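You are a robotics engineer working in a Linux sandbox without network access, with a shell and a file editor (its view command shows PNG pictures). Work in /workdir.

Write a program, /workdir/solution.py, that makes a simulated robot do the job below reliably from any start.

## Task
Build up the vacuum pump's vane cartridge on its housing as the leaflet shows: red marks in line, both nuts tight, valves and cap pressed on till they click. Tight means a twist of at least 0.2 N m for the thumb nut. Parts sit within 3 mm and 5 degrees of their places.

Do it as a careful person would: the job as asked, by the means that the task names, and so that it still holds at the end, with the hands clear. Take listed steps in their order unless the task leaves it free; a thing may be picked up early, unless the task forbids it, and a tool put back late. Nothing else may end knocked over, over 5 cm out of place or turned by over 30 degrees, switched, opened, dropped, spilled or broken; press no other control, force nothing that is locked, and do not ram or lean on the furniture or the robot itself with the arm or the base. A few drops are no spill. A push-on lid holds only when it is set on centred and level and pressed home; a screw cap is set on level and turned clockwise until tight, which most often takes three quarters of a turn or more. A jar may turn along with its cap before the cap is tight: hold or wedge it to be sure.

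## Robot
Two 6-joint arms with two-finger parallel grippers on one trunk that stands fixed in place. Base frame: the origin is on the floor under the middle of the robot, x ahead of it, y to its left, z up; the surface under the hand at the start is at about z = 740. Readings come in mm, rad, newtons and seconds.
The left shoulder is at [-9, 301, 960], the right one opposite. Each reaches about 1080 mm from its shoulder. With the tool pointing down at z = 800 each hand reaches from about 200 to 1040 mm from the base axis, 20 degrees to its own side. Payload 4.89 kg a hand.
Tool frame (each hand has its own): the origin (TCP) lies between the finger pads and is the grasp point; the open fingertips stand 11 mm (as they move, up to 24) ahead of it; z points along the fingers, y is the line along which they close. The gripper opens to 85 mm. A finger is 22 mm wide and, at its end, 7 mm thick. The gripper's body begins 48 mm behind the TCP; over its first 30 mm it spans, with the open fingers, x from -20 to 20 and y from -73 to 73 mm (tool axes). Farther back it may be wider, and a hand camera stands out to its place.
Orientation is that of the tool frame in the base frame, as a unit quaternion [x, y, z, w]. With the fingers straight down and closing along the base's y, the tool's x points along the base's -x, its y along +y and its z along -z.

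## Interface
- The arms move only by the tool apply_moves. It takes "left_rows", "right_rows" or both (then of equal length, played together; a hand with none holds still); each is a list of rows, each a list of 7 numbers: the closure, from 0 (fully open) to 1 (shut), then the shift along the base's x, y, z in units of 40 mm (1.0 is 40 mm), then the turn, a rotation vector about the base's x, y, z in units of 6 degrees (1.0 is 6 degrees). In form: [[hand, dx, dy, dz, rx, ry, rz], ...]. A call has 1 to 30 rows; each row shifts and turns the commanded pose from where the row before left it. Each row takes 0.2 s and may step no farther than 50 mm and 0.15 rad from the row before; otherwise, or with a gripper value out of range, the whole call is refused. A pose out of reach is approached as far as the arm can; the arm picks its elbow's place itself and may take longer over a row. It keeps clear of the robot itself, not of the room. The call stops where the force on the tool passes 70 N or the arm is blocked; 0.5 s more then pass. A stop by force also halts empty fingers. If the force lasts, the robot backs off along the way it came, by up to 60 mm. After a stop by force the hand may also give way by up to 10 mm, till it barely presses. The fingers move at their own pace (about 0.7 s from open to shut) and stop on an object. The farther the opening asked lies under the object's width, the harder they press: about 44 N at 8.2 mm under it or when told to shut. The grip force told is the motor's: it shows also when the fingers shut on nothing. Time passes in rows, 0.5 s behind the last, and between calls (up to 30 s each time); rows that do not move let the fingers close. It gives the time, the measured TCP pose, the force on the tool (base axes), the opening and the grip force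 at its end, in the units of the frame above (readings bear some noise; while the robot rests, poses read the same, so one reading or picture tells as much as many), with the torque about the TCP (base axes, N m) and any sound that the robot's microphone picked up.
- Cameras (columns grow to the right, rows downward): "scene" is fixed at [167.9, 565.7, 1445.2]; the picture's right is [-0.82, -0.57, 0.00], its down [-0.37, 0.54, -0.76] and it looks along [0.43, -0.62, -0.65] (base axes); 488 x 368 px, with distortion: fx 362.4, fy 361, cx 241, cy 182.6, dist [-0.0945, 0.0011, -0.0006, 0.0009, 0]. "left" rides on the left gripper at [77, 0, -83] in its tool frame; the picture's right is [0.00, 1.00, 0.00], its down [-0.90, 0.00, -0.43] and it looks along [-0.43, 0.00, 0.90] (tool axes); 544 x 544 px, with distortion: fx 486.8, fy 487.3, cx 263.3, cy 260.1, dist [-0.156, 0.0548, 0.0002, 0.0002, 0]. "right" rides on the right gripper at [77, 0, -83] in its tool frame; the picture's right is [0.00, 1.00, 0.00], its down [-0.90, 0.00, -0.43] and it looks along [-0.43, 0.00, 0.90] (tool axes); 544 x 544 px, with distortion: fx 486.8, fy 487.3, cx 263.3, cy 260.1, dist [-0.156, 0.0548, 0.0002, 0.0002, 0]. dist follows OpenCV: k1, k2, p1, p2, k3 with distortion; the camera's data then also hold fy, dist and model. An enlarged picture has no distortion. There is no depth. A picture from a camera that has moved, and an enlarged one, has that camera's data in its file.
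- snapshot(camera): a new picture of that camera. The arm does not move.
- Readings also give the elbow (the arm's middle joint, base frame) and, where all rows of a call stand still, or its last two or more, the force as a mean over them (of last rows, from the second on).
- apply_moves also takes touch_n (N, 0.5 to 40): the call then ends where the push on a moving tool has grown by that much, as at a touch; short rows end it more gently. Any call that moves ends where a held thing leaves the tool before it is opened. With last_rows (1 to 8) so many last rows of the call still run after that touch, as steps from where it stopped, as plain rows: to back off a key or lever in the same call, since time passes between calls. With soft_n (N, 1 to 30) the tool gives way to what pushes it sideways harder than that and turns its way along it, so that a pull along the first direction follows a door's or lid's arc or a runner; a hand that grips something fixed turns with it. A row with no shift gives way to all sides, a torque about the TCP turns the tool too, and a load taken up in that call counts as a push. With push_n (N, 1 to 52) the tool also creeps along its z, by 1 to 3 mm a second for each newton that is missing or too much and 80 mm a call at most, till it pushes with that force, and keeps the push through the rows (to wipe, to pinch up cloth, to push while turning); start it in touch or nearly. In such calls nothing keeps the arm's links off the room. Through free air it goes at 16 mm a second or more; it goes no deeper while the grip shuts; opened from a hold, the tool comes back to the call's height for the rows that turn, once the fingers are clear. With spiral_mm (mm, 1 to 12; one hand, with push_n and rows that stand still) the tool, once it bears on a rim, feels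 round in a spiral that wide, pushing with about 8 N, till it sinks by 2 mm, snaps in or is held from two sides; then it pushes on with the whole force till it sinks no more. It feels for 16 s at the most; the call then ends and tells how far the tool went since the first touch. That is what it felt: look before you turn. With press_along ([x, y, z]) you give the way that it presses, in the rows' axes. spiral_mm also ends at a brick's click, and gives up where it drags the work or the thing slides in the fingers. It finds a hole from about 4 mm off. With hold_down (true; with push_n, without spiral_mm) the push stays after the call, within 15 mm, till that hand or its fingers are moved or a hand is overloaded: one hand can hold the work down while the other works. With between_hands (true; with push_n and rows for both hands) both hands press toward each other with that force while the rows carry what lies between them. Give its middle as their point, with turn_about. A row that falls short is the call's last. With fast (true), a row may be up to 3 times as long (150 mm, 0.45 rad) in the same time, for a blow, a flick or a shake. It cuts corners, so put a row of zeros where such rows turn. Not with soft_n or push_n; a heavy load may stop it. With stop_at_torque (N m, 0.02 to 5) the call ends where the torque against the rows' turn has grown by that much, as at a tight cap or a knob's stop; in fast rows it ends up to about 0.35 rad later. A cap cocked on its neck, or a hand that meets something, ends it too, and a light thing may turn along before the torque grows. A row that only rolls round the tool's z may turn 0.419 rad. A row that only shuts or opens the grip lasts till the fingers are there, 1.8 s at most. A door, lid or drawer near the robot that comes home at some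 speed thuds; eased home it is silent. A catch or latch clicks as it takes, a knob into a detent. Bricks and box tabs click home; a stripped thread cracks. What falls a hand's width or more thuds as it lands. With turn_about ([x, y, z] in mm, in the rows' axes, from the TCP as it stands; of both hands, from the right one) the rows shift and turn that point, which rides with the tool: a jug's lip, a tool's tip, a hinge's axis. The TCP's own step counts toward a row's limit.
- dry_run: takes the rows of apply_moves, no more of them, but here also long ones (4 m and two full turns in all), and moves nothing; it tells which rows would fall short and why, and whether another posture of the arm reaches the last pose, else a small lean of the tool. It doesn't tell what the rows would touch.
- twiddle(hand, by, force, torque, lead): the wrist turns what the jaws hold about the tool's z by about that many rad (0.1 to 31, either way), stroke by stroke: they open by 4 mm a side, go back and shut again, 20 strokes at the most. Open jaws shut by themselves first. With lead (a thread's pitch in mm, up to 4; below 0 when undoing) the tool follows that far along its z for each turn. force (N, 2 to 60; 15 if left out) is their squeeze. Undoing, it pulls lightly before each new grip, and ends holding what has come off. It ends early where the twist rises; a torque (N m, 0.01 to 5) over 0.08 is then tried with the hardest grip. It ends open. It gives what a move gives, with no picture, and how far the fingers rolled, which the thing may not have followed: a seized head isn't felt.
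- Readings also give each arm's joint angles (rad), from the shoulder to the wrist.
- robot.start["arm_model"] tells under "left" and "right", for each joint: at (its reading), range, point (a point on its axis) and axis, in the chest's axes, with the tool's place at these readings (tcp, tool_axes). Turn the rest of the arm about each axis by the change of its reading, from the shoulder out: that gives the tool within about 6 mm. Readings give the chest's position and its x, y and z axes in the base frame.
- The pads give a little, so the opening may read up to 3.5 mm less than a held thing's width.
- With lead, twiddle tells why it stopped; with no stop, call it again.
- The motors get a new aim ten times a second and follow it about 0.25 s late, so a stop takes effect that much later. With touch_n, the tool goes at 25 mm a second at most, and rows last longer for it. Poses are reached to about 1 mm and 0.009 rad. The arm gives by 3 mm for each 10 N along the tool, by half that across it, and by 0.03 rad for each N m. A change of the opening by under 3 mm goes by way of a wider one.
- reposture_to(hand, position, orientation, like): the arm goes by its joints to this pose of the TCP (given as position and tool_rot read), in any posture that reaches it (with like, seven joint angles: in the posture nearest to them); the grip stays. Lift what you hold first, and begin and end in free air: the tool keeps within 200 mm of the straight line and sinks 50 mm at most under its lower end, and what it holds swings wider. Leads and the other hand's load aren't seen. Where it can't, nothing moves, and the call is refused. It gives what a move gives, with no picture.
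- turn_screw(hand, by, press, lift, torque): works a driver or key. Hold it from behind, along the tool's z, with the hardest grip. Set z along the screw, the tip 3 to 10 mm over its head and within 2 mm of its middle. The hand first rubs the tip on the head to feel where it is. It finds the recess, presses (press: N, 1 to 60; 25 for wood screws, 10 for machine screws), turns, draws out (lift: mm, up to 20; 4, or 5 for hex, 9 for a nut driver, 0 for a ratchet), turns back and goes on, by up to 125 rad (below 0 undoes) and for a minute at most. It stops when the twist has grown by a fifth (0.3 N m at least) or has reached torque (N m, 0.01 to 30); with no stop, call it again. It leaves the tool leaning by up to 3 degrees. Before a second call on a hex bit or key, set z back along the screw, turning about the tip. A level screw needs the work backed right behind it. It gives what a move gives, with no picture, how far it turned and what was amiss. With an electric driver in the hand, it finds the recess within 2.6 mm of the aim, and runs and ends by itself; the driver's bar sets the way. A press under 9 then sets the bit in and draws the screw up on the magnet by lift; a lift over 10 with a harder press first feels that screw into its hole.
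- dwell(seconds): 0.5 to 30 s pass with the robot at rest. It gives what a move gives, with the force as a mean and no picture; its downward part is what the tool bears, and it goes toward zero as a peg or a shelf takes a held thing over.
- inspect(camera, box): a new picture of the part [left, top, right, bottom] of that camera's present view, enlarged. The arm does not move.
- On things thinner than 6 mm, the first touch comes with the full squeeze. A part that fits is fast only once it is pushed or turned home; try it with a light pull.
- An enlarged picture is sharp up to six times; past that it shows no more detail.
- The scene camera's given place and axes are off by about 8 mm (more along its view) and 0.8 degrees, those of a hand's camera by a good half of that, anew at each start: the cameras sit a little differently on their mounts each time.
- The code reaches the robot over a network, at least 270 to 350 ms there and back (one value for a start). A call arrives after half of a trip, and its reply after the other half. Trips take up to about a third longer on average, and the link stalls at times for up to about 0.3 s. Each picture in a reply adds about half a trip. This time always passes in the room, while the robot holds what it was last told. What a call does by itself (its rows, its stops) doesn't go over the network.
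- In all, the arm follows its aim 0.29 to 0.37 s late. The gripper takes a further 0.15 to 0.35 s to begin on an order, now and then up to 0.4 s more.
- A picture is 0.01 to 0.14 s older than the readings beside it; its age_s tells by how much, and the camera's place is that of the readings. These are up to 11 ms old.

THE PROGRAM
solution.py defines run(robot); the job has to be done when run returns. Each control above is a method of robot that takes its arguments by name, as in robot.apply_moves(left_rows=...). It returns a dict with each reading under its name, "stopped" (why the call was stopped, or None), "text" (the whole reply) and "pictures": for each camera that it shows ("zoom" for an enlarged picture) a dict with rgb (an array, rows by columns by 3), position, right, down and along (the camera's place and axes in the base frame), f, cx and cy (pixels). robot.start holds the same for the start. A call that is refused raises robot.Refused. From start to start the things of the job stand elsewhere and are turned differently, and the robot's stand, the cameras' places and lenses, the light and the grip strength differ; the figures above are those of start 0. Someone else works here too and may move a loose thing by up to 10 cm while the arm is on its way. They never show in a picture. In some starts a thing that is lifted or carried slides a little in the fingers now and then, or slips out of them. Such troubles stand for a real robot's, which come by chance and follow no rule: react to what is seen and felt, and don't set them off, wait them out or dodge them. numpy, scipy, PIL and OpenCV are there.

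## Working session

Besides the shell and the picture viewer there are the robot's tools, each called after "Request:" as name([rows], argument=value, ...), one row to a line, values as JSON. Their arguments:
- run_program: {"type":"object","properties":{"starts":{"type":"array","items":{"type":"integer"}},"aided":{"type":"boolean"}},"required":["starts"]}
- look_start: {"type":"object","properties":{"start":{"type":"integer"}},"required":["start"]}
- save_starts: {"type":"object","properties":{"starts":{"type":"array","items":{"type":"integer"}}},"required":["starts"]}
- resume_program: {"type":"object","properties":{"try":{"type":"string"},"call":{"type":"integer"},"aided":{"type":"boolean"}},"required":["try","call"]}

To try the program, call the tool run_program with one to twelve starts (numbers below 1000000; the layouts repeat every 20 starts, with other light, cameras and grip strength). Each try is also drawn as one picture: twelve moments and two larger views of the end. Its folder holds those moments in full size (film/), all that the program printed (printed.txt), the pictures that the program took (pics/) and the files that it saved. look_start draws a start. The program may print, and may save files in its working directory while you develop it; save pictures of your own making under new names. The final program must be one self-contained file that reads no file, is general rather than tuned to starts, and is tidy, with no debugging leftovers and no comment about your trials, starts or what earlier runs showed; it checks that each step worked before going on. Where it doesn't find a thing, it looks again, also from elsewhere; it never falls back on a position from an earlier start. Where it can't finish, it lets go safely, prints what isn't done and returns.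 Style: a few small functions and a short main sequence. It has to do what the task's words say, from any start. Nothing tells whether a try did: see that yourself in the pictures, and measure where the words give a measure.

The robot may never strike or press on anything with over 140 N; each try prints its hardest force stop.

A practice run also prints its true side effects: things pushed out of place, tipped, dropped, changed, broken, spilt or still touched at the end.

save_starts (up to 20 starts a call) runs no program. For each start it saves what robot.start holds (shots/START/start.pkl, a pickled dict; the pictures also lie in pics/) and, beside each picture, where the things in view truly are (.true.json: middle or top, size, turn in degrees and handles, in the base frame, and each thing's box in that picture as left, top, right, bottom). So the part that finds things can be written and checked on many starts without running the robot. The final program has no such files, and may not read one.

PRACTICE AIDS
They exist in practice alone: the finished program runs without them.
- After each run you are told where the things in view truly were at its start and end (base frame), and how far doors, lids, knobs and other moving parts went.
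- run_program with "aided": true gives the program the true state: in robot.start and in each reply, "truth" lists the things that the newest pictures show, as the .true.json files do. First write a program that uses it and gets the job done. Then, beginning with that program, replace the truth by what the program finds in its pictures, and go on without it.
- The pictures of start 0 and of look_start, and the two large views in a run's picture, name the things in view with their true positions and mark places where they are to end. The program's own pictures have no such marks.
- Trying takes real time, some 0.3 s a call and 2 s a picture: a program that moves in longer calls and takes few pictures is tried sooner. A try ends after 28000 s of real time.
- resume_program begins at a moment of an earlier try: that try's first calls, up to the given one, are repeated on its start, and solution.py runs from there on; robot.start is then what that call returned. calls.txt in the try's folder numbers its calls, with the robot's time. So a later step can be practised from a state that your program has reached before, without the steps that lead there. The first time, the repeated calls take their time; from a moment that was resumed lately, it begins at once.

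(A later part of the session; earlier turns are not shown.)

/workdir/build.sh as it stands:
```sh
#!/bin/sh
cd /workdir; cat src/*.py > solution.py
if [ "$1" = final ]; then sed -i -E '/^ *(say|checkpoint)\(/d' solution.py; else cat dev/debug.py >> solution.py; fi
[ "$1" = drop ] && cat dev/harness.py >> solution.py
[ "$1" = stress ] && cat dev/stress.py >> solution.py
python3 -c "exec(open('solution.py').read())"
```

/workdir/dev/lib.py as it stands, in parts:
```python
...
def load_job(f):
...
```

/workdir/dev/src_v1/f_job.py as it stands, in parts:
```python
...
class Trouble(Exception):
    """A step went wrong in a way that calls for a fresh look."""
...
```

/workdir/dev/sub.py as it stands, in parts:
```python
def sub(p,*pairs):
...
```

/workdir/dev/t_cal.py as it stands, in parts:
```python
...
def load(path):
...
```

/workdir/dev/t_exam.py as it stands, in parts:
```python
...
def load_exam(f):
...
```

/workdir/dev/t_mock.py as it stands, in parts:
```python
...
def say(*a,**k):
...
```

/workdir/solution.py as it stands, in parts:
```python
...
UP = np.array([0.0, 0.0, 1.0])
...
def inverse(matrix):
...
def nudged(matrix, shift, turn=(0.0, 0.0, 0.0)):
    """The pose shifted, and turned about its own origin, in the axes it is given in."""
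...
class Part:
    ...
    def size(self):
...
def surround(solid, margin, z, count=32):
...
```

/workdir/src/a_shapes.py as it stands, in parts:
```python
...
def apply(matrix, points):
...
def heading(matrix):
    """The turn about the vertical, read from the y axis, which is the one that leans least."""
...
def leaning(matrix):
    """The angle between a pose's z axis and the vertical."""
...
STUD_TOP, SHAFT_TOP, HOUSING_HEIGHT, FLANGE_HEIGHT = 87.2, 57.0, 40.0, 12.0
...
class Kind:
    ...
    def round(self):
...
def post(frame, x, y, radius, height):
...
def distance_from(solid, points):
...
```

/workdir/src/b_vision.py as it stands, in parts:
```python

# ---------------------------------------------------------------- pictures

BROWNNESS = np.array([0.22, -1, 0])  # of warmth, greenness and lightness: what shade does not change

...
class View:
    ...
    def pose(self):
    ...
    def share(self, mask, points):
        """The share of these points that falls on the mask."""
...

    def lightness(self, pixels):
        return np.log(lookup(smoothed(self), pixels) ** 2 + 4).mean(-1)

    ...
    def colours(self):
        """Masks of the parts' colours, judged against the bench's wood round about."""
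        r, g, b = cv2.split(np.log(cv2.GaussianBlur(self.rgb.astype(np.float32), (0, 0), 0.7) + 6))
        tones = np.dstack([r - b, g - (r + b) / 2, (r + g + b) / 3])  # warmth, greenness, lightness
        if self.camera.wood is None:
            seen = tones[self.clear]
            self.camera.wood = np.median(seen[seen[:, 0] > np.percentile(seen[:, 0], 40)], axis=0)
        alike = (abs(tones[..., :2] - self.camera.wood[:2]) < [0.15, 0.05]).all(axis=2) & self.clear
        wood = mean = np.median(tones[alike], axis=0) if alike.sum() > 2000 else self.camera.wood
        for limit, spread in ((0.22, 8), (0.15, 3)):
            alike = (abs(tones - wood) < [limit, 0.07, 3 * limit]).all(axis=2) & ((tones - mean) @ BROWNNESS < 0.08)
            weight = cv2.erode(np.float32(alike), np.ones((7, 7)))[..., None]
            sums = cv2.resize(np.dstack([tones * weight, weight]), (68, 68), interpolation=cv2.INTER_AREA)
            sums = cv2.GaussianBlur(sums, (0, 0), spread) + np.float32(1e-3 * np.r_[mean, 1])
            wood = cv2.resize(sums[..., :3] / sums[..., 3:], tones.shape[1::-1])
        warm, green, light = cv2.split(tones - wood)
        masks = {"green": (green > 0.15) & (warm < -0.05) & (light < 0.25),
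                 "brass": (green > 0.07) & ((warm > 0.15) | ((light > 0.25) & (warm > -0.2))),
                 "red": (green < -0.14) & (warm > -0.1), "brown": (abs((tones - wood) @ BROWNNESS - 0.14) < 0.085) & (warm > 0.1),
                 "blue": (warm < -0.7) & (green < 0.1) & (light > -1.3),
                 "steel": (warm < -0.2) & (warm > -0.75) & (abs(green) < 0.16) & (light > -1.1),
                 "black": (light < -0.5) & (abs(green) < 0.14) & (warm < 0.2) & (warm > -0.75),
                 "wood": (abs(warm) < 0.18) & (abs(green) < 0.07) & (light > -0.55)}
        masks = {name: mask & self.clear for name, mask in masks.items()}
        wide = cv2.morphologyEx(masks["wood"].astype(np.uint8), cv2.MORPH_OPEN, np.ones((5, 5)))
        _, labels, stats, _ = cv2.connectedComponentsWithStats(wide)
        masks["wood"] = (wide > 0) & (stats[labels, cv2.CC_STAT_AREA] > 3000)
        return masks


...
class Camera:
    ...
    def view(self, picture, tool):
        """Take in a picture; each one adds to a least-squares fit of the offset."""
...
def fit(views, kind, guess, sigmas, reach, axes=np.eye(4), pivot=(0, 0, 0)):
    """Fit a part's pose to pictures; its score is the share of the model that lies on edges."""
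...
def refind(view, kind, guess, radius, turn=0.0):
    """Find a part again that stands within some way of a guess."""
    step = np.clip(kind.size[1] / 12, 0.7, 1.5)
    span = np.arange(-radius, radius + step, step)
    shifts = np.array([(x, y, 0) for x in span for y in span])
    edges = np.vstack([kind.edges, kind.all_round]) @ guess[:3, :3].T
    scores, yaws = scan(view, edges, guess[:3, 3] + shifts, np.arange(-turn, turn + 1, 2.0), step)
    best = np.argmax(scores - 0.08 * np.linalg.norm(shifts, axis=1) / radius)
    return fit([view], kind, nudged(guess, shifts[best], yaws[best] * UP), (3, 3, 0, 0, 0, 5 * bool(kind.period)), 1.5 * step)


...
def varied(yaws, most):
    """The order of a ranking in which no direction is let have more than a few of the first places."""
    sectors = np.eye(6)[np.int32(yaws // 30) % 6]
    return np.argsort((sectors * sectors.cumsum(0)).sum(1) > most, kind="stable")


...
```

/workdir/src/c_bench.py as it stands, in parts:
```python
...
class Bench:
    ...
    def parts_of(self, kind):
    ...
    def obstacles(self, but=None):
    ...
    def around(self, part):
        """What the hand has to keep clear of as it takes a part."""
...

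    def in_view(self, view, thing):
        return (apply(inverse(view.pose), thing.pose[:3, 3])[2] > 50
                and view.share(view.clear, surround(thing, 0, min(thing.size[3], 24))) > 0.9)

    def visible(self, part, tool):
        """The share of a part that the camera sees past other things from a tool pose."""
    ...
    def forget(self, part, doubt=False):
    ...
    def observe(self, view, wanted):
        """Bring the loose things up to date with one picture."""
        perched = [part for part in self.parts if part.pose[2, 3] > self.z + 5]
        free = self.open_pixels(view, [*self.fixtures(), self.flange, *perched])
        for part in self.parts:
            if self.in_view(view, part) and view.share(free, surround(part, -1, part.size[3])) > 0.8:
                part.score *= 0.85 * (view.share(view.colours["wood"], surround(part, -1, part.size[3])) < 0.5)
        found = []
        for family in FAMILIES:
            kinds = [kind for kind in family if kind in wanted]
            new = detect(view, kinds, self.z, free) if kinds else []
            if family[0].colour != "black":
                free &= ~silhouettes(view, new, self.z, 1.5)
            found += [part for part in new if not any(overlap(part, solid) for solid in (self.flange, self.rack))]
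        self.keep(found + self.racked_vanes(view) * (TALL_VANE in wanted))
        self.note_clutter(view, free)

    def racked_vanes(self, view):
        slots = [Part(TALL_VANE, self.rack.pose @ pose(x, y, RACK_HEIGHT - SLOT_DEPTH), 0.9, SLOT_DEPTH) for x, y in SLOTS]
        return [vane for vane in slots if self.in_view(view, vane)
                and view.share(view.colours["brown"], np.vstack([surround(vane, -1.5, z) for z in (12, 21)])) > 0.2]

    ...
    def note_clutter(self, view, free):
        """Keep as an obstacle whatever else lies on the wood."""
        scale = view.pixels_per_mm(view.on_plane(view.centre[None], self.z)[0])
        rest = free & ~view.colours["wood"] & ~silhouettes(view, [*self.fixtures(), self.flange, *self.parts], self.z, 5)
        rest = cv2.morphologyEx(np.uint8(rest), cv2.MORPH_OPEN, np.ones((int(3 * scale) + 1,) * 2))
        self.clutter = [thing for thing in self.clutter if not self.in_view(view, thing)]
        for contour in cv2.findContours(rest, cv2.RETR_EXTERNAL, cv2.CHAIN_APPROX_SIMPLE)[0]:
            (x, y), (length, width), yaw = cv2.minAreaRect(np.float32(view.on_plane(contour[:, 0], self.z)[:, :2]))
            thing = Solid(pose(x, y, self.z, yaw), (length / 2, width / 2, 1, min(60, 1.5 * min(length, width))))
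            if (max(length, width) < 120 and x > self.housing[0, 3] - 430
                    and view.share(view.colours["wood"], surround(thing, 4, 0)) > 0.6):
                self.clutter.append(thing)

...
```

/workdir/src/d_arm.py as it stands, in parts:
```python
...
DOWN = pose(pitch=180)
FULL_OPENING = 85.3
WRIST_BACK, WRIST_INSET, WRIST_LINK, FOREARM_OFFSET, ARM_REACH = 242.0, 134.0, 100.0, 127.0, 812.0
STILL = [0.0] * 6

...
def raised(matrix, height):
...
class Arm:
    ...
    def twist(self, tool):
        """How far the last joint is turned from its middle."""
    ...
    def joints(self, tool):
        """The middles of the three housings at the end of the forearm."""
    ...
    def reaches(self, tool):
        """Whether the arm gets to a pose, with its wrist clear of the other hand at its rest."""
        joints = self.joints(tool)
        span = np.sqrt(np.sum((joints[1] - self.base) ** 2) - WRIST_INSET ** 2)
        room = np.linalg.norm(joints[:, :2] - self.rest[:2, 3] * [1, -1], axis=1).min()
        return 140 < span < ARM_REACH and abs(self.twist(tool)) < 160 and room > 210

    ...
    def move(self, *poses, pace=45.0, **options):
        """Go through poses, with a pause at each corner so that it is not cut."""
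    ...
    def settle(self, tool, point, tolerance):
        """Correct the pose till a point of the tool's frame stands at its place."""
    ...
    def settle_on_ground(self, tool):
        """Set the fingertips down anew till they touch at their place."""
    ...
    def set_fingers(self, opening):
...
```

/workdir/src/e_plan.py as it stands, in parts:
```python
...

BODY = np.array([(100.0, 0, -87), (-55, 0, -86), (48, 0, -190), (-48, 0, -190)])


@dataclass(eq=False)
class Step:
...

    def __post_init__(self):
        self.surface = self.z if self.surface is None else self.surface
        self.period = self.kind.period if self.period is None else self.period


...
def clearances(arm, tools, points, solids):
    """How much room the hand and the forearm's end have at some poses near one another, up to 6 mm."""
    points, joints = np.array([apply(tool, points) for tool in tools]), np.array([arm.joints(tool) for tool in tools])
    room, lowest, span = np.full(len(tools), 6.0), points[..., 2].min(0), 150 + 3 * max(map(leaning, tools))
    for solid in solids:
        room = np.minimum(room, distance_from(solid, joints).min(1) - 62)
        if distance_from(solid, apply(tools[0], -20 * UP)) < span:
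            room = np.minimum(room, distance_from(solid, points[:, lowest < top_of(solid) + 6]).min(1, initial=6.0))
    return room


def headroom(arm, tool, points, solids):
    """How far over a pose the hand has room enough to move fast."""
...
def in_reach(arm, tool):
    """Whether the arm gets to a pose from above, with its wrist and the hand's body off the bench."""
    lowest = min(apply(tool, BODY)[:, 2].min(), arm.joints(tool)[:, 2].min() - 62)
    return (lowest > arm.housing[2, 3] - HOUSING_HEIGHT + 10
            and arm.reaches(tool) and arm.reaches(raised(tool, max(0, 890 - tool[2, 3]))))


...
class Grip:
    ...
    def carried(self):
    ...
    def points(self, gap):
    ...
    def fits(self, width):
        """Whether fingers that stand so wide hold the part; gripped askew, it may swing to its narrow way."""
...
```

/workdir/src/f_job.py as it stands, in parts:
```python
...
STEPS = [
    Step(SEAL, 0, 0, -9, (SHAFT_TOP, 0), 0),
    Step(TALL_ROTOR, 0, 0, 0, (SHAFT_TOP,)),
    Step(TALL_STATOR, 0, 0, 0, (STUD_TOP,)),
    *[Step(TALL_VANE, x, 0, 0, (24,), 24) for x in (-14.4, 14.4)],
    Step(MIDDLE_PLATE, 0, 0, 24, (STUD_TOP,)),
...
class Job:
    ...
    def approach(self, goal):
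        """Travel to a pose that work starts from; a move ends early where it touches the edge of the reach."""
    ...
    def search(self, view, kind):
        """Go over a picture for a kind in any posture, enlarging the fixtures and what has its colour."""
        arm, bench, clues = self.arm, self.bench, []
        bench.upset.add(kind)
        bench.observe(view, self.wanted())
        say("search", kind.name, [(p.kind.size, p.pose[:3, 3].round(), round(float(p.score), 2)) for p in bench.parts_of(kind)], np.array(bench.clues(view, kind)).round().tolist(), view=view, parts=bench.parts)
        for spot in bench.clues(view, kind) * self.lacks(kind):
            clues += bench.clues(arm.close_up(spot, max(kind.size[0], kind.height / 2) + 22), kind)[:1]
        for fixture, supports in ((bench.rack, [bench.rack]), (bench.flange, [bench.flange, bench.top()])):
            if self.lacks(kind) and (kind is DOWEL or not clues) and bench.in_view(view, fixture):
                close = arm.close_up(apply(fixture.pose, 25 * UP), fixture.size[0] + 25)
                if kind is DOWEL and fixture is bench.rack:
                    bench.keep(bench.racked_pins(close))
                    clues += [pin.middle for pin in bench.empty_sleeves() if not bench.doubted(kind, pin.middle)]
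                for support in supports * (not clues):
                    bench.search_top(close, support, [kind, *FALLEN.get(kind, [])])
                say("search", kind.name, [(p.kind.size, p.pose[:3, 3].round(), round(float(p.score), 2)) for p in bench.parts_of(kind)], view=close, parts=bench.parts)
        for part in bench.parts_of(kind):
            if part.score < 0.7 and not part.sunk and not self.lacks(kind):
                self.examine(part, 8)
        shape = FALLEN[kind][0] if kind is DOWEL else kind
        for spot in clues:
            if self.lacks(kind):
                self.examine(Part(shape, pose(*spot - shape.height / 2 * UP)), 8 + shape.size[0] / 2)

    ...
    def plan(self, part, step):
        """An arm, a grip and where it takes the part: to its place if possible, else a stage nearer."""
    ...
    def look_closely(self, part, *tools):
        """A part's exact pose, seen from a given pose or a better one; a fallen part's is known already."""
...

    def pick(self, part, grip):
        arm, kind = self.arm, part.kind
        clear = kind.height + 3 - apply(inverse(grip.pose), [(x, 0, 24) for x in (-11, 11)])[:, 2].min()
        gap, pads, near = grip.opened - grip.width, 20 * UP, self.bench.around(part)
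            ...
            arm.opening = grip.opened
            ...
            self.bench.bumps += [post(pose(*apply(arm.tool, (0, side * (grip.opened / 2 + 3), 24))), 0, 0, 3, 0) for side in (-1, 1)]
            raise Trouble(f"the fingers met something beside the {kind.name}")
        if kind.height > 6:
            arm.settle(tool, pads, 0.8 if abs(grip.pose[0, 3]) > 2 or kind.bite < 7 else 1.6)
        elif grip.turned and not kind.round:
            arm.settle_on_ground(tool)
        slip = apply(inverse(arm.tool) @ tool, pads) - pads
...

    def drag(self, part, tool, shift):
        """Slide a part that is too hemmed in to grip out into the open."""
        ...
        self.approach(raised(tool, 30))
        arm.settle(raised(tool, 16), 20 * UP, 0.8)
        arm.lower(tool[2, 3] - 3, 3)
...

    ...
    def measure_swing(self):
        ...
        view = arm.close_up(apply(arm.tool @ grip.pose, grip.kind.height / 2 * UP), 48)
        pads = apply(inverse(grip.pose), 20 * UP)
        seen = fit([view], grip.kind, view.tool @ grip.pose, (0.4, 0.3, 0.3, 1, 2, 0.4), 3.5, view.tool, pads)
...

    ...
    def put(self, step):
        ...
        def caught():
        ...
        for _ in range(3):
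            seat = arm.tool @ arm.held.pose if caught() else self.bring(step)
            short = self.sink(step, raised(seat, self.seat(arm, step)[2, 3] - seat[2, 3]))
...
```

```bash
cd /workdir && export OMP_NUM_THREADS=1 OPENBLAS_NUM_THREADS=1 && cat > /tmp/j.py <<'EOF'
import sys
exec(open('/workdir/dev/t_exam.py').read().split("if __name")[0])
for f in sys.argv[1:]:
    j,part,radius,seen,truth,views=load_exam(f'/workdir/runs/{f}.pkl')
    j.bench.forget(part); j.bench.parts.append(seen)
    arm,grip,goal=j.plan(seen,STEPS[8])
    tool=grip.tool(seen.pose); print(f,arm.side,bool(grip.turned),leaning(tool),tool[:3,3],arm.joints(tool).round().tolist(),round(arm.twist(tool)))
    J=arm.joints(tool)
    print([(getattr(s,'kind',None) and s.kind.name,distance_from(s,J).round().tolist()) for s in j.bench.obstacles(seen) if distance_from(s,J).min()<100], np.sqrt(np.sum((J[1] - arm.base) ** 2) - WRIST_INSET ** 2))
EOF
python3 /tmp/j.py 027_start602/e0077 027_start600/e0275; sed -n 78,85p runs/027_start602/calls.txt;  sed -n 276,287p runs/027_start600/calls.txt; grep -h 'blocked\|FELL' runs/02[2-7]*/printed.txt | cut -c1-150
```

```text
027_start602/e0077 left True 55.00000000000001 [589.49 -30.73 763.17] [[392.0, -43.0, 902.0], [339.0, 3.0, 830.0], [422.0, 99.0, 830.0]] -151
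[('tall stator', [138.0, 103.0, 66.0]), ('thumb nut', [147.0, 78.0, 110.0])] 500.3920504929233
027_start600/e0275 right True 60.999999999999986 [415.51 -11.66 760.65] [[208.0, 31.0, 878.0], [162.0, -36.0, 821.0], [266.0, -108.0, 821.0]] 131
[] 399.01293146578763
78 167.0 s apply_moves
79 174.1 s apply_moves
80 176.3 s apply_moves
81 177.5 s apply_moves
82 179.1 s apply_moves
83 181.2 s apply_moves
84 182.9 s apply_moves
85 184.4 s apply_moves
276 689.5 s apply_moves
277 690.7 s apply_moves
278 692.0 s apply_moves
279 693.2 s apply_moves
280 694.4 s apply_moves
281 695.8 s apply_moves
282 697.1 s apply_moves
283 698.3 s apply_moves
284 699.6 s apply_moves
285 700.8 s apply_moves
286 702.4 s apply_moves
287 703.9 s apply_moves
c83 181s   ! apply_moves stopped in row 2 (left hand): the arm was blocked (forearm on something outside); the commanded pose is now th [] 
c265 666s   ! apply_moves stopped in row 2 (left hand): the arm was blocked (forearm on something outside); the commanded pose is now th [] 
```

```bash
cd /workdir && export OMP_NUM_THREADS=1 OPENBLAS_NUM_THREADS=1 && f=$(grep -l '^c265 666s .*blocked' runs/02[2-7]*/printed.txt); echo $f; grep -v 'postures\|colour' $f | grep -B3 -A6 '^c265 666s .*blocked' | cut -c1-170; cat > /tmp/j2.py <<'EOF'
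import sys
exec(open('/workdir/dev/t_exam.py').read().split("if __name")[0])
import re
rows=[]
for f in sorted(glob.glob('/workdir/runs/027*/printed.txt')):
    L=[l for l in open(f) if 'postures' not in l and 'colour' not in l]
    for a,b in zip(L,L[1:]):
        m=re.search(r'examined short vane .* 8 3.90 .*\[e(\d+)\]',a)
        if m and ('607' not in f or int(m[1])<140):
            j,part,radius,seen,truth,views=load_exam(f[:-11]+f'e{int(m[1]):04d}.pkl')
            j.bench.forget(part); j.bench.parts.append(seen)
            arm,grip,goal=j.plan(seen,STEPS[8])
            if grip and grip.turned:
                J=arm.joints(grip.tool(seen.pose)); rows.append((round(J[:,2].min()),round(np.linalg.norm(J[:,:2],axis=1).min()),f[-15:-12],m[1],arm.side,b[:90].strip()))
for r in sorted(rows)[:10]: print(r)
for r in sorted(rows,key=lambda r:r[1])[:6]: print(r)
EOF
timeout 550 python3 /tmp/j2.py
```

```text
runs/027_start602/printed.txt
c247 611s search short vane [((6.25, 1.95, 0.5, 15.6), array([604., -32., 740.]), 0.57)] [[605.0, -31.0, 745.0], [469.0, -143.0, 745.0]] [v7] T:[([470.0, -143.0, 742.0], 
c253 625s examined short vane [604.14 -31.92 747.78] 8 3.90 [607.28 -29.71 741.93] 0 1.09 [e253] T:[([470.0, -143.0, 742.0], 90), ([607.0, -30.0, 742.0], 90)]
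c259 644s examined short vane [607.28 -29.71 741.93] 8 3.90 [607.27 -29.59 741.93] 0 1.10 [e259] T:[([470.0, -143.0, 742.0], 90), ([607.0, -30.0, 742.0], 90)]
c265 666s   ! apply_moves stopped in row 2 (left hand): the arm was blocked (forearm on something outside); the commanded pose is now th [] 
c267 670s gripped 12.60 free 0 room 3.92 grip [-8.77  0.   27.9 ] 55 25.50 slip [-2.81 -0.47  1.38] 
c271 685s lowered -0.23 
c280 707s examined short vane [596.12 -44.84 747.78] 8 3.90 [597.5  -45.47 741.93] 0 1.07 [e280] T:[([470.0, -143.0, 742.0], 90), ([597.0, -45.0, 742.0], 90)]
c285 723s gripped 12.70 free 0 room 5.87 grip [-9.89  0.   26.82] 61 25.50 slip [ 0.44 -0.21  0.27] 
c289 738s lowered -0.77 
c297 756s examined short vane [596.27 -44.79 747.78] 8 15.60 [596.63 -45.07 747.78] 0 1.05 [e297] T:[([470.0, -143.0, 742.0], 90), ([596.0, -45.0, 748.0], 180)]
(816, 388, '601', '116', 'right', 'c120 272s gripped 12.80 free 0 room 6.00 grip [-9.89  0.   26.82] 61 25.50 slip [-0.21 -0.')
(817, 520, '601', '193', 'right', 'c198 485s gripped 12.60 free 0 room 6.00 grip [-9.89  0.   26.82] 61 25.50 slip [0.01 0.25')
(818, 509, '600', '78', 'right', 'c83 176s gripped 12.80 free 0 room 6.00 grip [-9.89  0.   26.82] 61 25.50 slip [-0.36  0.0')
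(821, 166, '600', '275', 'right', 'c286 702s gripped 1.40 free 0 room 6.00 grip [-9.89  0.   26.82] 61 25.50 slip [-33.72  -3')
(825, 349, '603', '161', 'right', 'c166 407s gripped 12.90 free 0 room 6.00 grip [-9.89  0.   26.82] 61 25.50 slip [ 0.5   0.')
(826, 324, '600', '319', 'right', 'c324 800s gripped 12.60 free 0 room 6.00 grip [-8.77  0.   27.9 ] 55 25.50 slip [-0.34 -0.')
(826, 343, '600', '191', 'right', 'c200 482s gripped 12.80 free 0 room 6.00 grip [-8.77  0.   27.9 ] 55 25.50 slip [-0.6   0.')
(828, 327, '603', '240', 'right', 'c244 618s gripped 12.90 free 0 room 6.00 grip [-8.77  0.   27.9 ] 55 25.50 slip [ 0.29 -0.')
(828, 354, '603', '278', 'right', 'c283 724s gripped 12.50 free 0 room 6.00 grip [-8.77  0.   27.9 ] 55 25.50 slip [-0.02  0.')
(829, 380, '600', '147', 'right', 'c154 365s gripped 13.10 free 0 room 6.00 grip [-8.77  0.   27.9 ] 55 25.50 slip [-0.28  0.')
(821, 166, '600', '275', 'right', 'c286 702s gripped 1.40 free 0 room 6.00 grip [-9.89  0.   26.82] 61 25.50 slip [-33.72  -3')
(861, 282, '602', '121', 'right', 'c126 289s gripped 12.80 free 0 room 6.00 grip [-8.77  0.   27.9 ] 55 25.50 slip [ 0.05 -0.')
(839, 298, '606', '362', 'right', 'c366 910s gripped 13.00 free 0 room 6.00 grip [-8.77  0.   27.9 ] 55 25.50 slip [0.56 0.4')
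(889, 305, '606', '77', 'right', 'c82 166s gripped 12.90 free 0 room 6.00 grip [-8.77  0.   27.9 ] 55 25.50 slip [0.48 0.49')
(834, 313, '600', '118', 'right', 'c124 285s gripped 2.00 free 0 room 6.00 grip [-8.77  0.   27.9 ] 55 25.50 slip [-0.37 -0.1')
(833, 313, '600', '234', 'right', 'c241 590s gripped 12.70 free 0 room 6.00 grip [-8.77  0.   27.9 ] 55 25.50 slip [-0.39  0.')
```

```bash
cd /workdir && export OMP_NUM_THREADS=1 OPENBLAS_NUM_THREADS=1 && cat > /tmp/pl.py <<'EOF'
import sys
exec(open('/workdir/dev/lib.py').read())
out={}
ds=sorted(glob.glob('/workdir/runs/02[34]_start2*'))[int(sys.argv[2])::2]
for d in ds:
    for f in sorted(glob.glob(d+'/state_*.pkl')):
        j=load_job(f)
        if not j.todo: continue
        step=j.todo[0]; ps=j.bench.parts_of(step.kind)
        if not ps: continue
        p=max(ps,key=lambda p:p.score)
        arm,grip,goal=j.plan(p,step)
        out[f]=(step.kind.name,arm.side,goal is step,grip and (round(heading(grip.tool(p.pose))),round(leaning(grip.pose)),round(grip.opened)))
pickle.dump(out,open(f'/tmp/pl_{sys.argv[1]}{sys.argv[2]}.pkl','wb'))
EOF
(python3 /tmp/pl.py a 0 & python3 /tmp/pl.py a 1; wait)
python3 - <<'EOF'
exec(open('dev/sub.py').read())
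sub('src/e_plan.py',
'''distance_from(solid, joints).min(1) - 62)''','''(distance_from(solid, joints) - JOINT_RADII).min(1))''',
'''arm.joints(tool)[:, 2].min() - 62)
    return (lowest > arm.housing[2, 3] - HOUSING_HEIGHT + 10''','''(arm.joints(tool)[:, 2] - JOINT_RADII).min() - 2)
    return (lowest > arm.housing[2, 3] - HOUSING_HEIGHT''',
'''min(apply(tool, BODY)[:, 2].min(), ''','''min(apply(tool, BODY)[:, 2].min() - 10, ''',
'''(-48, 0, -190)])
''','''(-48, 0, -190)])
JOINT_RADII = np.array([62, 64, 74])
''')
sub('src/d_arm.py',
'''with its wrist clear of the other hand at its rest."""''','''with its wrist clear of the trunk and of the other hand at its rest."""''',
'''        room = np.linalg.norm(joints[:, :2] - self.rest[:2, 3] * [1, -1], axis=1).min()
''','''        room = np.linalg.norm([joints[:, :2], joints[:, :2] - self.rest[:2, 3] * [1, -1]], axis=2).min()
''')
sub('src/f_job.py',
'''arm.tool @ arm.held.pose if caught() else''','''arm.tool @ arm.held.pose if step.gates and caught() else''',
'''            raise Trouble(f"the fingers met something beside the {kind.name}")
''','''            raise Trouble(f"the fingers met something beside the {kind.name}")
        if grip.turned and arm.tool[2, 3] - tool[2, 3] > 6:
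            self.bench.bumps.append(post(pose(*arm.joints(tool)[0]), 0, 0, 3, 0))
            raise Trouble(f"the {arm.side} arm does not get down to the {kind.name}")
''')
EOF
(python3 /tmp/pl.py b 0 & python3 /tmp/pl.py b 1; wait)
python3 - <<'EOF'
import pickle
for k in '01':
    a,b=(pickle.load(open(f'/tmp/pl_{t}{k}.pkl','rb')) for t in 'ab')
    print(len(a))
    for f in a:
        if a[f]!=b[f]: print(f[-28:],a[f],b[f])
EOF
python3 dev/t_mock.py 9 | tail -3
```

```text
233
/023_start204/state_0409.pkl ('spacer collar', 'right', False, (-45, 12, 29)) ('spacer collar', 'right', False, (-75, 12, 29))
/023_start217/state_0345.pkl ('thumb nut', 'right', False, (-15, 12, 38)) ('thumb nut', 'right', False, (-30, 12, 38))
/023_start224/state_0307.pkl ('spacer collar', 'right', False, (-45, 12, 29)) ('spacer collar', 'right', False, (-75, 12, 29))
/024_start228/state_0318.pkl ('thumb nut', 'right', False, (-15, 12, 38)) ('thumb nut', 'right', False, (-30, 12, 38))
/024_start240/state_0323.pkl ('spacer collar', 'right', True, (-15, 0, 29)) ('spacer collar', 'right', False, (-15, 12, 29))
/024_start240/state_0427.pkl ('exhaust valve', 'right', True, (60, 0, 27)) ('exhaust valve', 'right', False, (-30, 12, 27))
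209
/023_start209/state_0218.pkl ('short vane', 'right', True, (-34, 0, 17)) ('short vane', 'right', False, (-34, 12, 17))
/023_start216/state_0400.pkl ('exhaust valve', 'right', True, (-15, 0, 27)) ('exhaust valve', 'right', True, (15, 0, 27))
/024_start227/state_0361.pkl ('thumb nut', 'right', False, (-45, 12, 38)) ('thumb nut', 'right', False, (-90, 12, 38))
/024_start233/state_0374.pkl ('bearing cap', 'right', True, (-15, 0, 37)) ('bearing cap', 'right', True, (60, 0, 37))
/024_start233/state_0393.pkl ('exhaust valve', 'right', False, (-30, 12, 27)) ('exhaust valve', 'right', False, (-45, 12, 27))
exhaust valve right 24s 12 cpu 1.9
exhaust valve right 27s 12 cpu 4.1
717.9500000000029 251
```

```bash
cd /workdir && export OMP_NUM_THREADS=1 OPENBLAS_NUM_THREADS=1 && python3 - <<'EOF'
exec(open('dev/sub.py').read())
sub('src/e_plan.py',
'''        room = np.minimum(room, (distance_from(solid, joints) - JOINT_RADII).min(1))''',
'''        room = np.minimum(room, distance_from(solid, joints).min(1) - (JOINT_BELOW if solid.size[3] < 100 else JOINT_BESIDE))''',
'''(arm.joints(tool)[:, 2] - JOINT_RADII).min() - 2)''','''arm.joints(tool)[:, 2].min() - JOINT_BELOW)''',
'''JOINT_RADII = np.array([62, 64, 74])
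''','''JOINT_BESIDE, JOINT_BELOW = 62.0, 75.0  # the room that the joints at the forearm's end need
''')
EOF
(python3 /tmp/pl.py b 0 & python3 /tmp/pl.py b 1; wait)
python3 - <<'EOF'
import pickle
for k in '01':
    a,b=(pickle.load(open(f'/tmp/pl_{t}{k}.pkl','rb')) for t in 'ab')
    print(len(a))
    for f in a:
        if a[f]!=b[f]: print(f[-28:],a[f],b[f])
EOF
./build.sh final; cat > /tmp/lint.py <<'EOF'
import ast,re,collections
s=open('/workdir/solution.py').read(); t=ast.parse(s)
words=collections.Counter(re.findall(r'[A-Za-z_]\w*',re.sub(r'""".*?"""|#[^\n]*','',s,flags=re.S)))
for n in ast.walk(t):
    if isinstance(n,(ast.FunctionDef,ast.ClassDef)) and words[n.name]<2 and n.name not in('run','__post_init__'): print('unused',n.name)
    if isinstance(n,ast.FunctionDef):
        st={x.id for x in ast.walk(n) if isinstance(x,ast.Name) and isinstance(x.ctx,ast.Store)}|{a.arg for a in n.args.args}
        ld={x.id for x in ast.walk(n) if isinstance(x,ast.Name) and isinstance(x.ctx,ast.Load)}
        if st-ld-{'_'}: print(n.name,'unused',st-ld-{'_'})
        if n.end_lineno-n.lineno>26: print('long',n.name,n.end_lineno-n.lineno)
    if isinstance(n,ast.alias) and words[n.asname or n.name]<2: print('import',n.name)
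for n in t.body:
    if isinstance(n,ast.Assign):
        for x in ast.walk(n.targets[0]):
            if isinstance(x,ast.Name) and words[x.id]<2: print('const',x.id)
print(len(s.split('\n')),'lines;', [(i+1,len(l)) for i,l in enumerate(s.split('\n')) if len(l)>125])
print([l for l in s.split('\n') if re.search(r'\bsay\(|checkpoint|pickle|truth|open\(|trial|start \d',l)])
EOF
python3 /tmp/lint.py
```

```text
233
209
long calibrate 27
long colours 27
in_view unused {'self'}
long pick 29
long put 28
1964 lines; [(438, 130), (674, 126), (1754, 133)]
[]
```

```bash
cd /workdir && export OMP_NUM_THREADS=1 OPENBLAS_NUM_THREADS=1 && python3 - <<'EOF'
exec(open('dev/sub.py').read())
s=open('src/f_job.py').read()
a=s.index('    def pick(self'); b=s.index('    def drag(self')
new='''    def hover(self, part, grip):
        """Line the open fingers up over a part; gives their pose just clear of it and their pose round it."""
        arm, kind = self.arm, part.kind
        clear = kind.height + 3 - apply(inverse(grip.pose), [(x, 0, 24) for x in (-11, 11)])[:, 2].min()
        gap, near = grip.opened - grip.width, self.bench.around(part)
        free = headroom(arm, grip.tool(part.pose @ pose(z=clear)), grip.points(gap), near)
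        arm.opening = grip.opened
        place = self.look_closely(part, raised(grip.tool(part.pose), clear + free + 18))
        over, tool = grip.tool(place @ pose(z=clear)), grip.tool(place)
        if arm.opening != grip.opened or kind.righted or part.tilted:
            arm.opening = grip.opened
            self.approach(raised(over, free + 18))
        room = min(clearances(arm, [tool], grip.points(gap), near)[0], gap / 2)
        arm.settle(raised(over, free), PADS, np.clip(room - 2, 0.7, 20))
        return over, tool

    def descend(self, grip, over, tool):
        """Lower the fingers round a part; what stops them is noted, so that the next plan avoids it."""
        arm, kind, bumps = self.arm, grip.kind, self.bench.bumps
        touched = arm.move(over, raised(tool, -2 * (kind.height < 6)), pace=4, touch_n=5)["stopped"]
        short = arm.tool[2, 3] - tool[2, 3]
        if touched and short > 2.5:
            tips = apply(arm.tool, [(0, side * (grip.opened / 2 + 3), 24) for side in (-1, 1)])
            bumps += [post(pose(*tip), 0, 0, 3, 0) for tip in tips]
            raise Trouble(f"the fingers met something beside the {kind.name}")
        if grip.turned and short > 6:
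            bumps.append(post(pose(*arm.joints(tool)[0]), 0, 0, 3, 0))
            raise Trouble(f"the {arm.side} arm does not get down to the {kind.name}")
        if kind.height > 6:
            arm.settle(tool, PADS, 0.8 if abs(grip.pose[0, 3]) > 2 or kind.bite < 7 else 1.6)
        elif grip.turned and not kind.round:
            arm.settle_on_ground(tool)

    def pick(self, part, grip):
        """Grip a part, and check by the opening that it is held."""
        arm = self.arm
        arm.latched = False
        over, tool = self.hover(part, grip)
        self.descend(grip, over, tool)
        offset = apply(inverse(arm.tool) @ tool, PADS) - PADS
        arm.set_fingers(grip.width - 10)
        self.bench.forget(part, doubt=not grip.fits(arm.width))
        say("gripped", arm.width, "grip", grip.pose[:3, 3], round(leaning(grip.pose)), grip.opened, "slip", offset)
        if not grip.fits(arm.width):
            raise Trouble(f"the fingers missed the {part.kind.name}")
        arm.held = replace(grip.carried, pose=nudged(grip.carried.pose, offset * [1, 0, 1]))

'''
open('src/f_job.py','w').write(s[:a]+new+s[b:])
sub('src/f_job.py','apply(inverse(grip.pose), 20 * UP)','apply(inverse(grip.pose), PADS)','raised(tool, 16), 20 * UP','raised(tool, 16), PADS',
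 'bench.in_view(view, fixture)','view.takes_in(fixture)')
sub('src/d_arm.py','''FULL_OPENING = 85.3
''','''FULL_OPENING = 85.3
PADS = 20 * UP  # where the fingertips hold a part, in the tool's frame
''')
sub('src/c_bench.py','''    def in_view(self, view, thing):
        return (apply(inverse(view.pose), thing.pose[:3, 3])[2] > 50
                and view.share(view.clear, surround(thing, 0, min(thing.size[3], 24))) > 0.9)

''','','self.in_view(view, part)','view.takes_in(part)','self.in_view(view, vane)','view.takes_in(vane)','self.in_view(view, thing)','view.takes_in(thing)')
sub('src/b_vision.py','''    def lightness(self''','''    def takes_in(self, thing):
        return (apply(inverse(self.pose), thing.pose[:3, 3])[2] > 50
                and self.share(self.clear, surround(thing, 0, min(thing.size[3], 24))) > 0.9)

    def lightness(self''',
'''(warm > -0.1), "brown"''','''(warm > -0.1),
                 "brown"''',
'''    return fit([view], kind, nudged(guess, shifts[best], yaws[best] * UP), (3, 3, 0, 0, 0, 5 * bool(kind.period)), 1.5 * step)''',
'''    start = nudged(guess, shifts[best], yaws[best] * UP)
    return fit([view], kind, start, (3, 3, 0, 0, 0, 5 * bool(kind.period)), 1.5 * step)''',
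'''"""The order of a ranking in which no direction is let have more than a few of the first places."""''',
'''"""Reorder a ranking so that no direction has more than so many of the first places."""''',
'''
# ---------------------------------------------------------------- pictures''','''

# ---------------------------------------------------------------- pictures''')
sub('src/e_plan.py','''        room = np.minimum(room, distance_from(solid, joints).min(1) - (JOINT_BELOW if solid.size[3] < 100 else JOINT_BESIDE))''',
'''        needed = JOINT_BELOW if solid.size[3] < 100 else JOINT_BESIDE
        room = np.minimum(room, distance_from(solid, joints).min(1) - needed)''')
EOF
grep -n 'in_view' src/*.py dev/*.py | head; python3 dev/t_mock.py 9 | tail -2; ./build.sh final; python3 /tmp/lint.py; grep -n '#' solution.py | grep -v -- '-----' | cut -c1-170; grep -n -B3 -A1 -- '# -----' solution.py | cut -c1-60 | head -60; cp solution.py dev/final_v1.py
```

```text
dev/solution_run010.py:667:    def in_view(self, view, thing):
dev/solution_run010.py:682:            if part not in racked and self.in_view(view, part):
dev/solution_run010.py:692:        self.clutter = [thing for thing in self.clutter if not self.in_view(view, thing)]
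exhaust valve right 27s 12 cpu 4.9
694.8000000000037 242
long calibrate 27
long colours 28
long put 28
1984 lines; []
[]
79:# An edge sample is five vectors: its point, its tangent, the normals of the two faces that meet
80:# there, and a normal that makes it show as a crease (zero where it shows only as a silhouette).
165:    size: tuple             # half length, half width, corner radius, height
166:    period: float           # the turn after which it looks the same; 0 for round parts
168:    bite: float = 6.0       # how far the fingertips reach down its sides
169:    neck: float = 0.0       # the height below which it is too narrow to grip
170:    shell: np.ndarray = None  # edges that hold from all sides, if the others hold only from above
171:    righted: "Kind" = None  # what a fallen kind becomes by a quarter turn that lifts its x axis
172:    turn: np.ndarray = field(default_factory=pose)  # the upright part's pose in this frame
270:    sunk: float = 0.0  # how deep it stands in a hole or slot; a trace, if a stud keeps it upright
340:BROWNNESS = np.array([0.22, -1, 0])  # of warmth, greenness and lightness: what shade does not change
376:        self.given = place @ inverse(MOUNT)  # the tool's pose as the picture tells it
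428:        tones = np.dstack([r - b, g - (r + b) / 2, (r + g + b) / 3])  # warmth, greenness, lightness
464:        self.offset = np.zeros(6)  # of the pictures' places from the readings: in base axes, in tool axes
698:    if kind.name == DOWEL.name:  # it has the cover's colour, but hides the dark of its hole
702:    if kind.name == SHORT_VANE.name:  # it shows in its dark slot only by the still darker lines along its sides
776:    full = 0.55 if kind in (TALL_ROTOR, SHORT_ROTOR) else 1.0  # much of a rotor mirrors the wood
880:        self.rotor = np.eye(4)  # how the top rotor sits in the housing's frame
882:        self.upset = set()      # the kinds that may have fallen over
883:        self.doubts, self.bumps = [], []  # sightings that did not hold, and what the fingers have met
1074:PADS = 20 * UP  # where the fingertips hold a part, in the tool's frame
1101:        self.latched = False  # whether the part last taken has been heard to click, and not to come off since
1102:        self.housing = None   # the housing's pose as this arm's camera sees it
1103:        self.held = None      # the grip on the part in the fingers
1114:    # ---- what the arm can do
1143:    # ---- moving
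1209:    # ---- looking
1228:JOINT_BESIDE, JOINT_BELOW = 62.0, 75.0  # the room that the joints at the forearm's end need
1238:    gates: tuple          # the heights at which the part meets something that guides it
1239:    surface: float = None  # the height that the fingertips must stay over
1241:    period: float = None  # the turn after which the part is right again; 0 for any turn
1242:    gap: float = 5.0      # how far the fingers open to let go
1309:    turned: "Grip" = None  # the same grip on the part as it is set down, if it is turned on the way
1468:SEATED = 2.2       # how far over its seat a part may seem to be when it is home
1469:THREAD = 6.0       # how far over its seat a nut meets the thread
1470:NUT_TORQUE, TIGHT = 0.35, 0.27  # N m: the twist asked for, and the least that is accepted
1481:        self.site = self.arm.tool  # where a part was last taken from
1482:        self.combed = set()        # the kinds that the whole bench has been searched for in vain
1484:    # ---- getting about
1527:    # ---- finding things
1649:    # ---- planning
1680:    # ---- taking a part
1739:        if seen.score < (0.25 if kind in self.bench.upset else 0.42):  # an upset part has just been looked over
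1802:    # ---- setting a part on
1907:    # ---- checking
28-    """A part cannot be found anywhere."""
29-
30-
31:# -------------------------------------------------------
32-
--
75-    return np.linalg.norm(first[:2, 3] - second[:2, 3])
76-
77-
78:# -------------------------------------------------------
79-# An edge sample is five vectors: its point, its tangent,
--
335-               for solid, core in zip((first, second), c
336-
337-
338:# ------------------------------------------------------
339-
--
473-        return view
474-
475-
476:# ------------------------------------------------------
477-
--
826-    return fit(views, HOUSING, housing, np.zeros(6), 0)
827-
828-
829:# ------------------------------------------------------
830-
--
1067-            self.rotor = inverse(seat) @ seen.pose if s
1068-
1069-
1070:# -----------------------------------------------------
1071-
--
1222-        return self.camera.view(reply["pictures"]["zoom
1223-
1224-
1225:# -----------------------------------------------------
1226-
--
1441-    return None
1442-
1443-
1444:# -----------------------------------------------------
1445-
```

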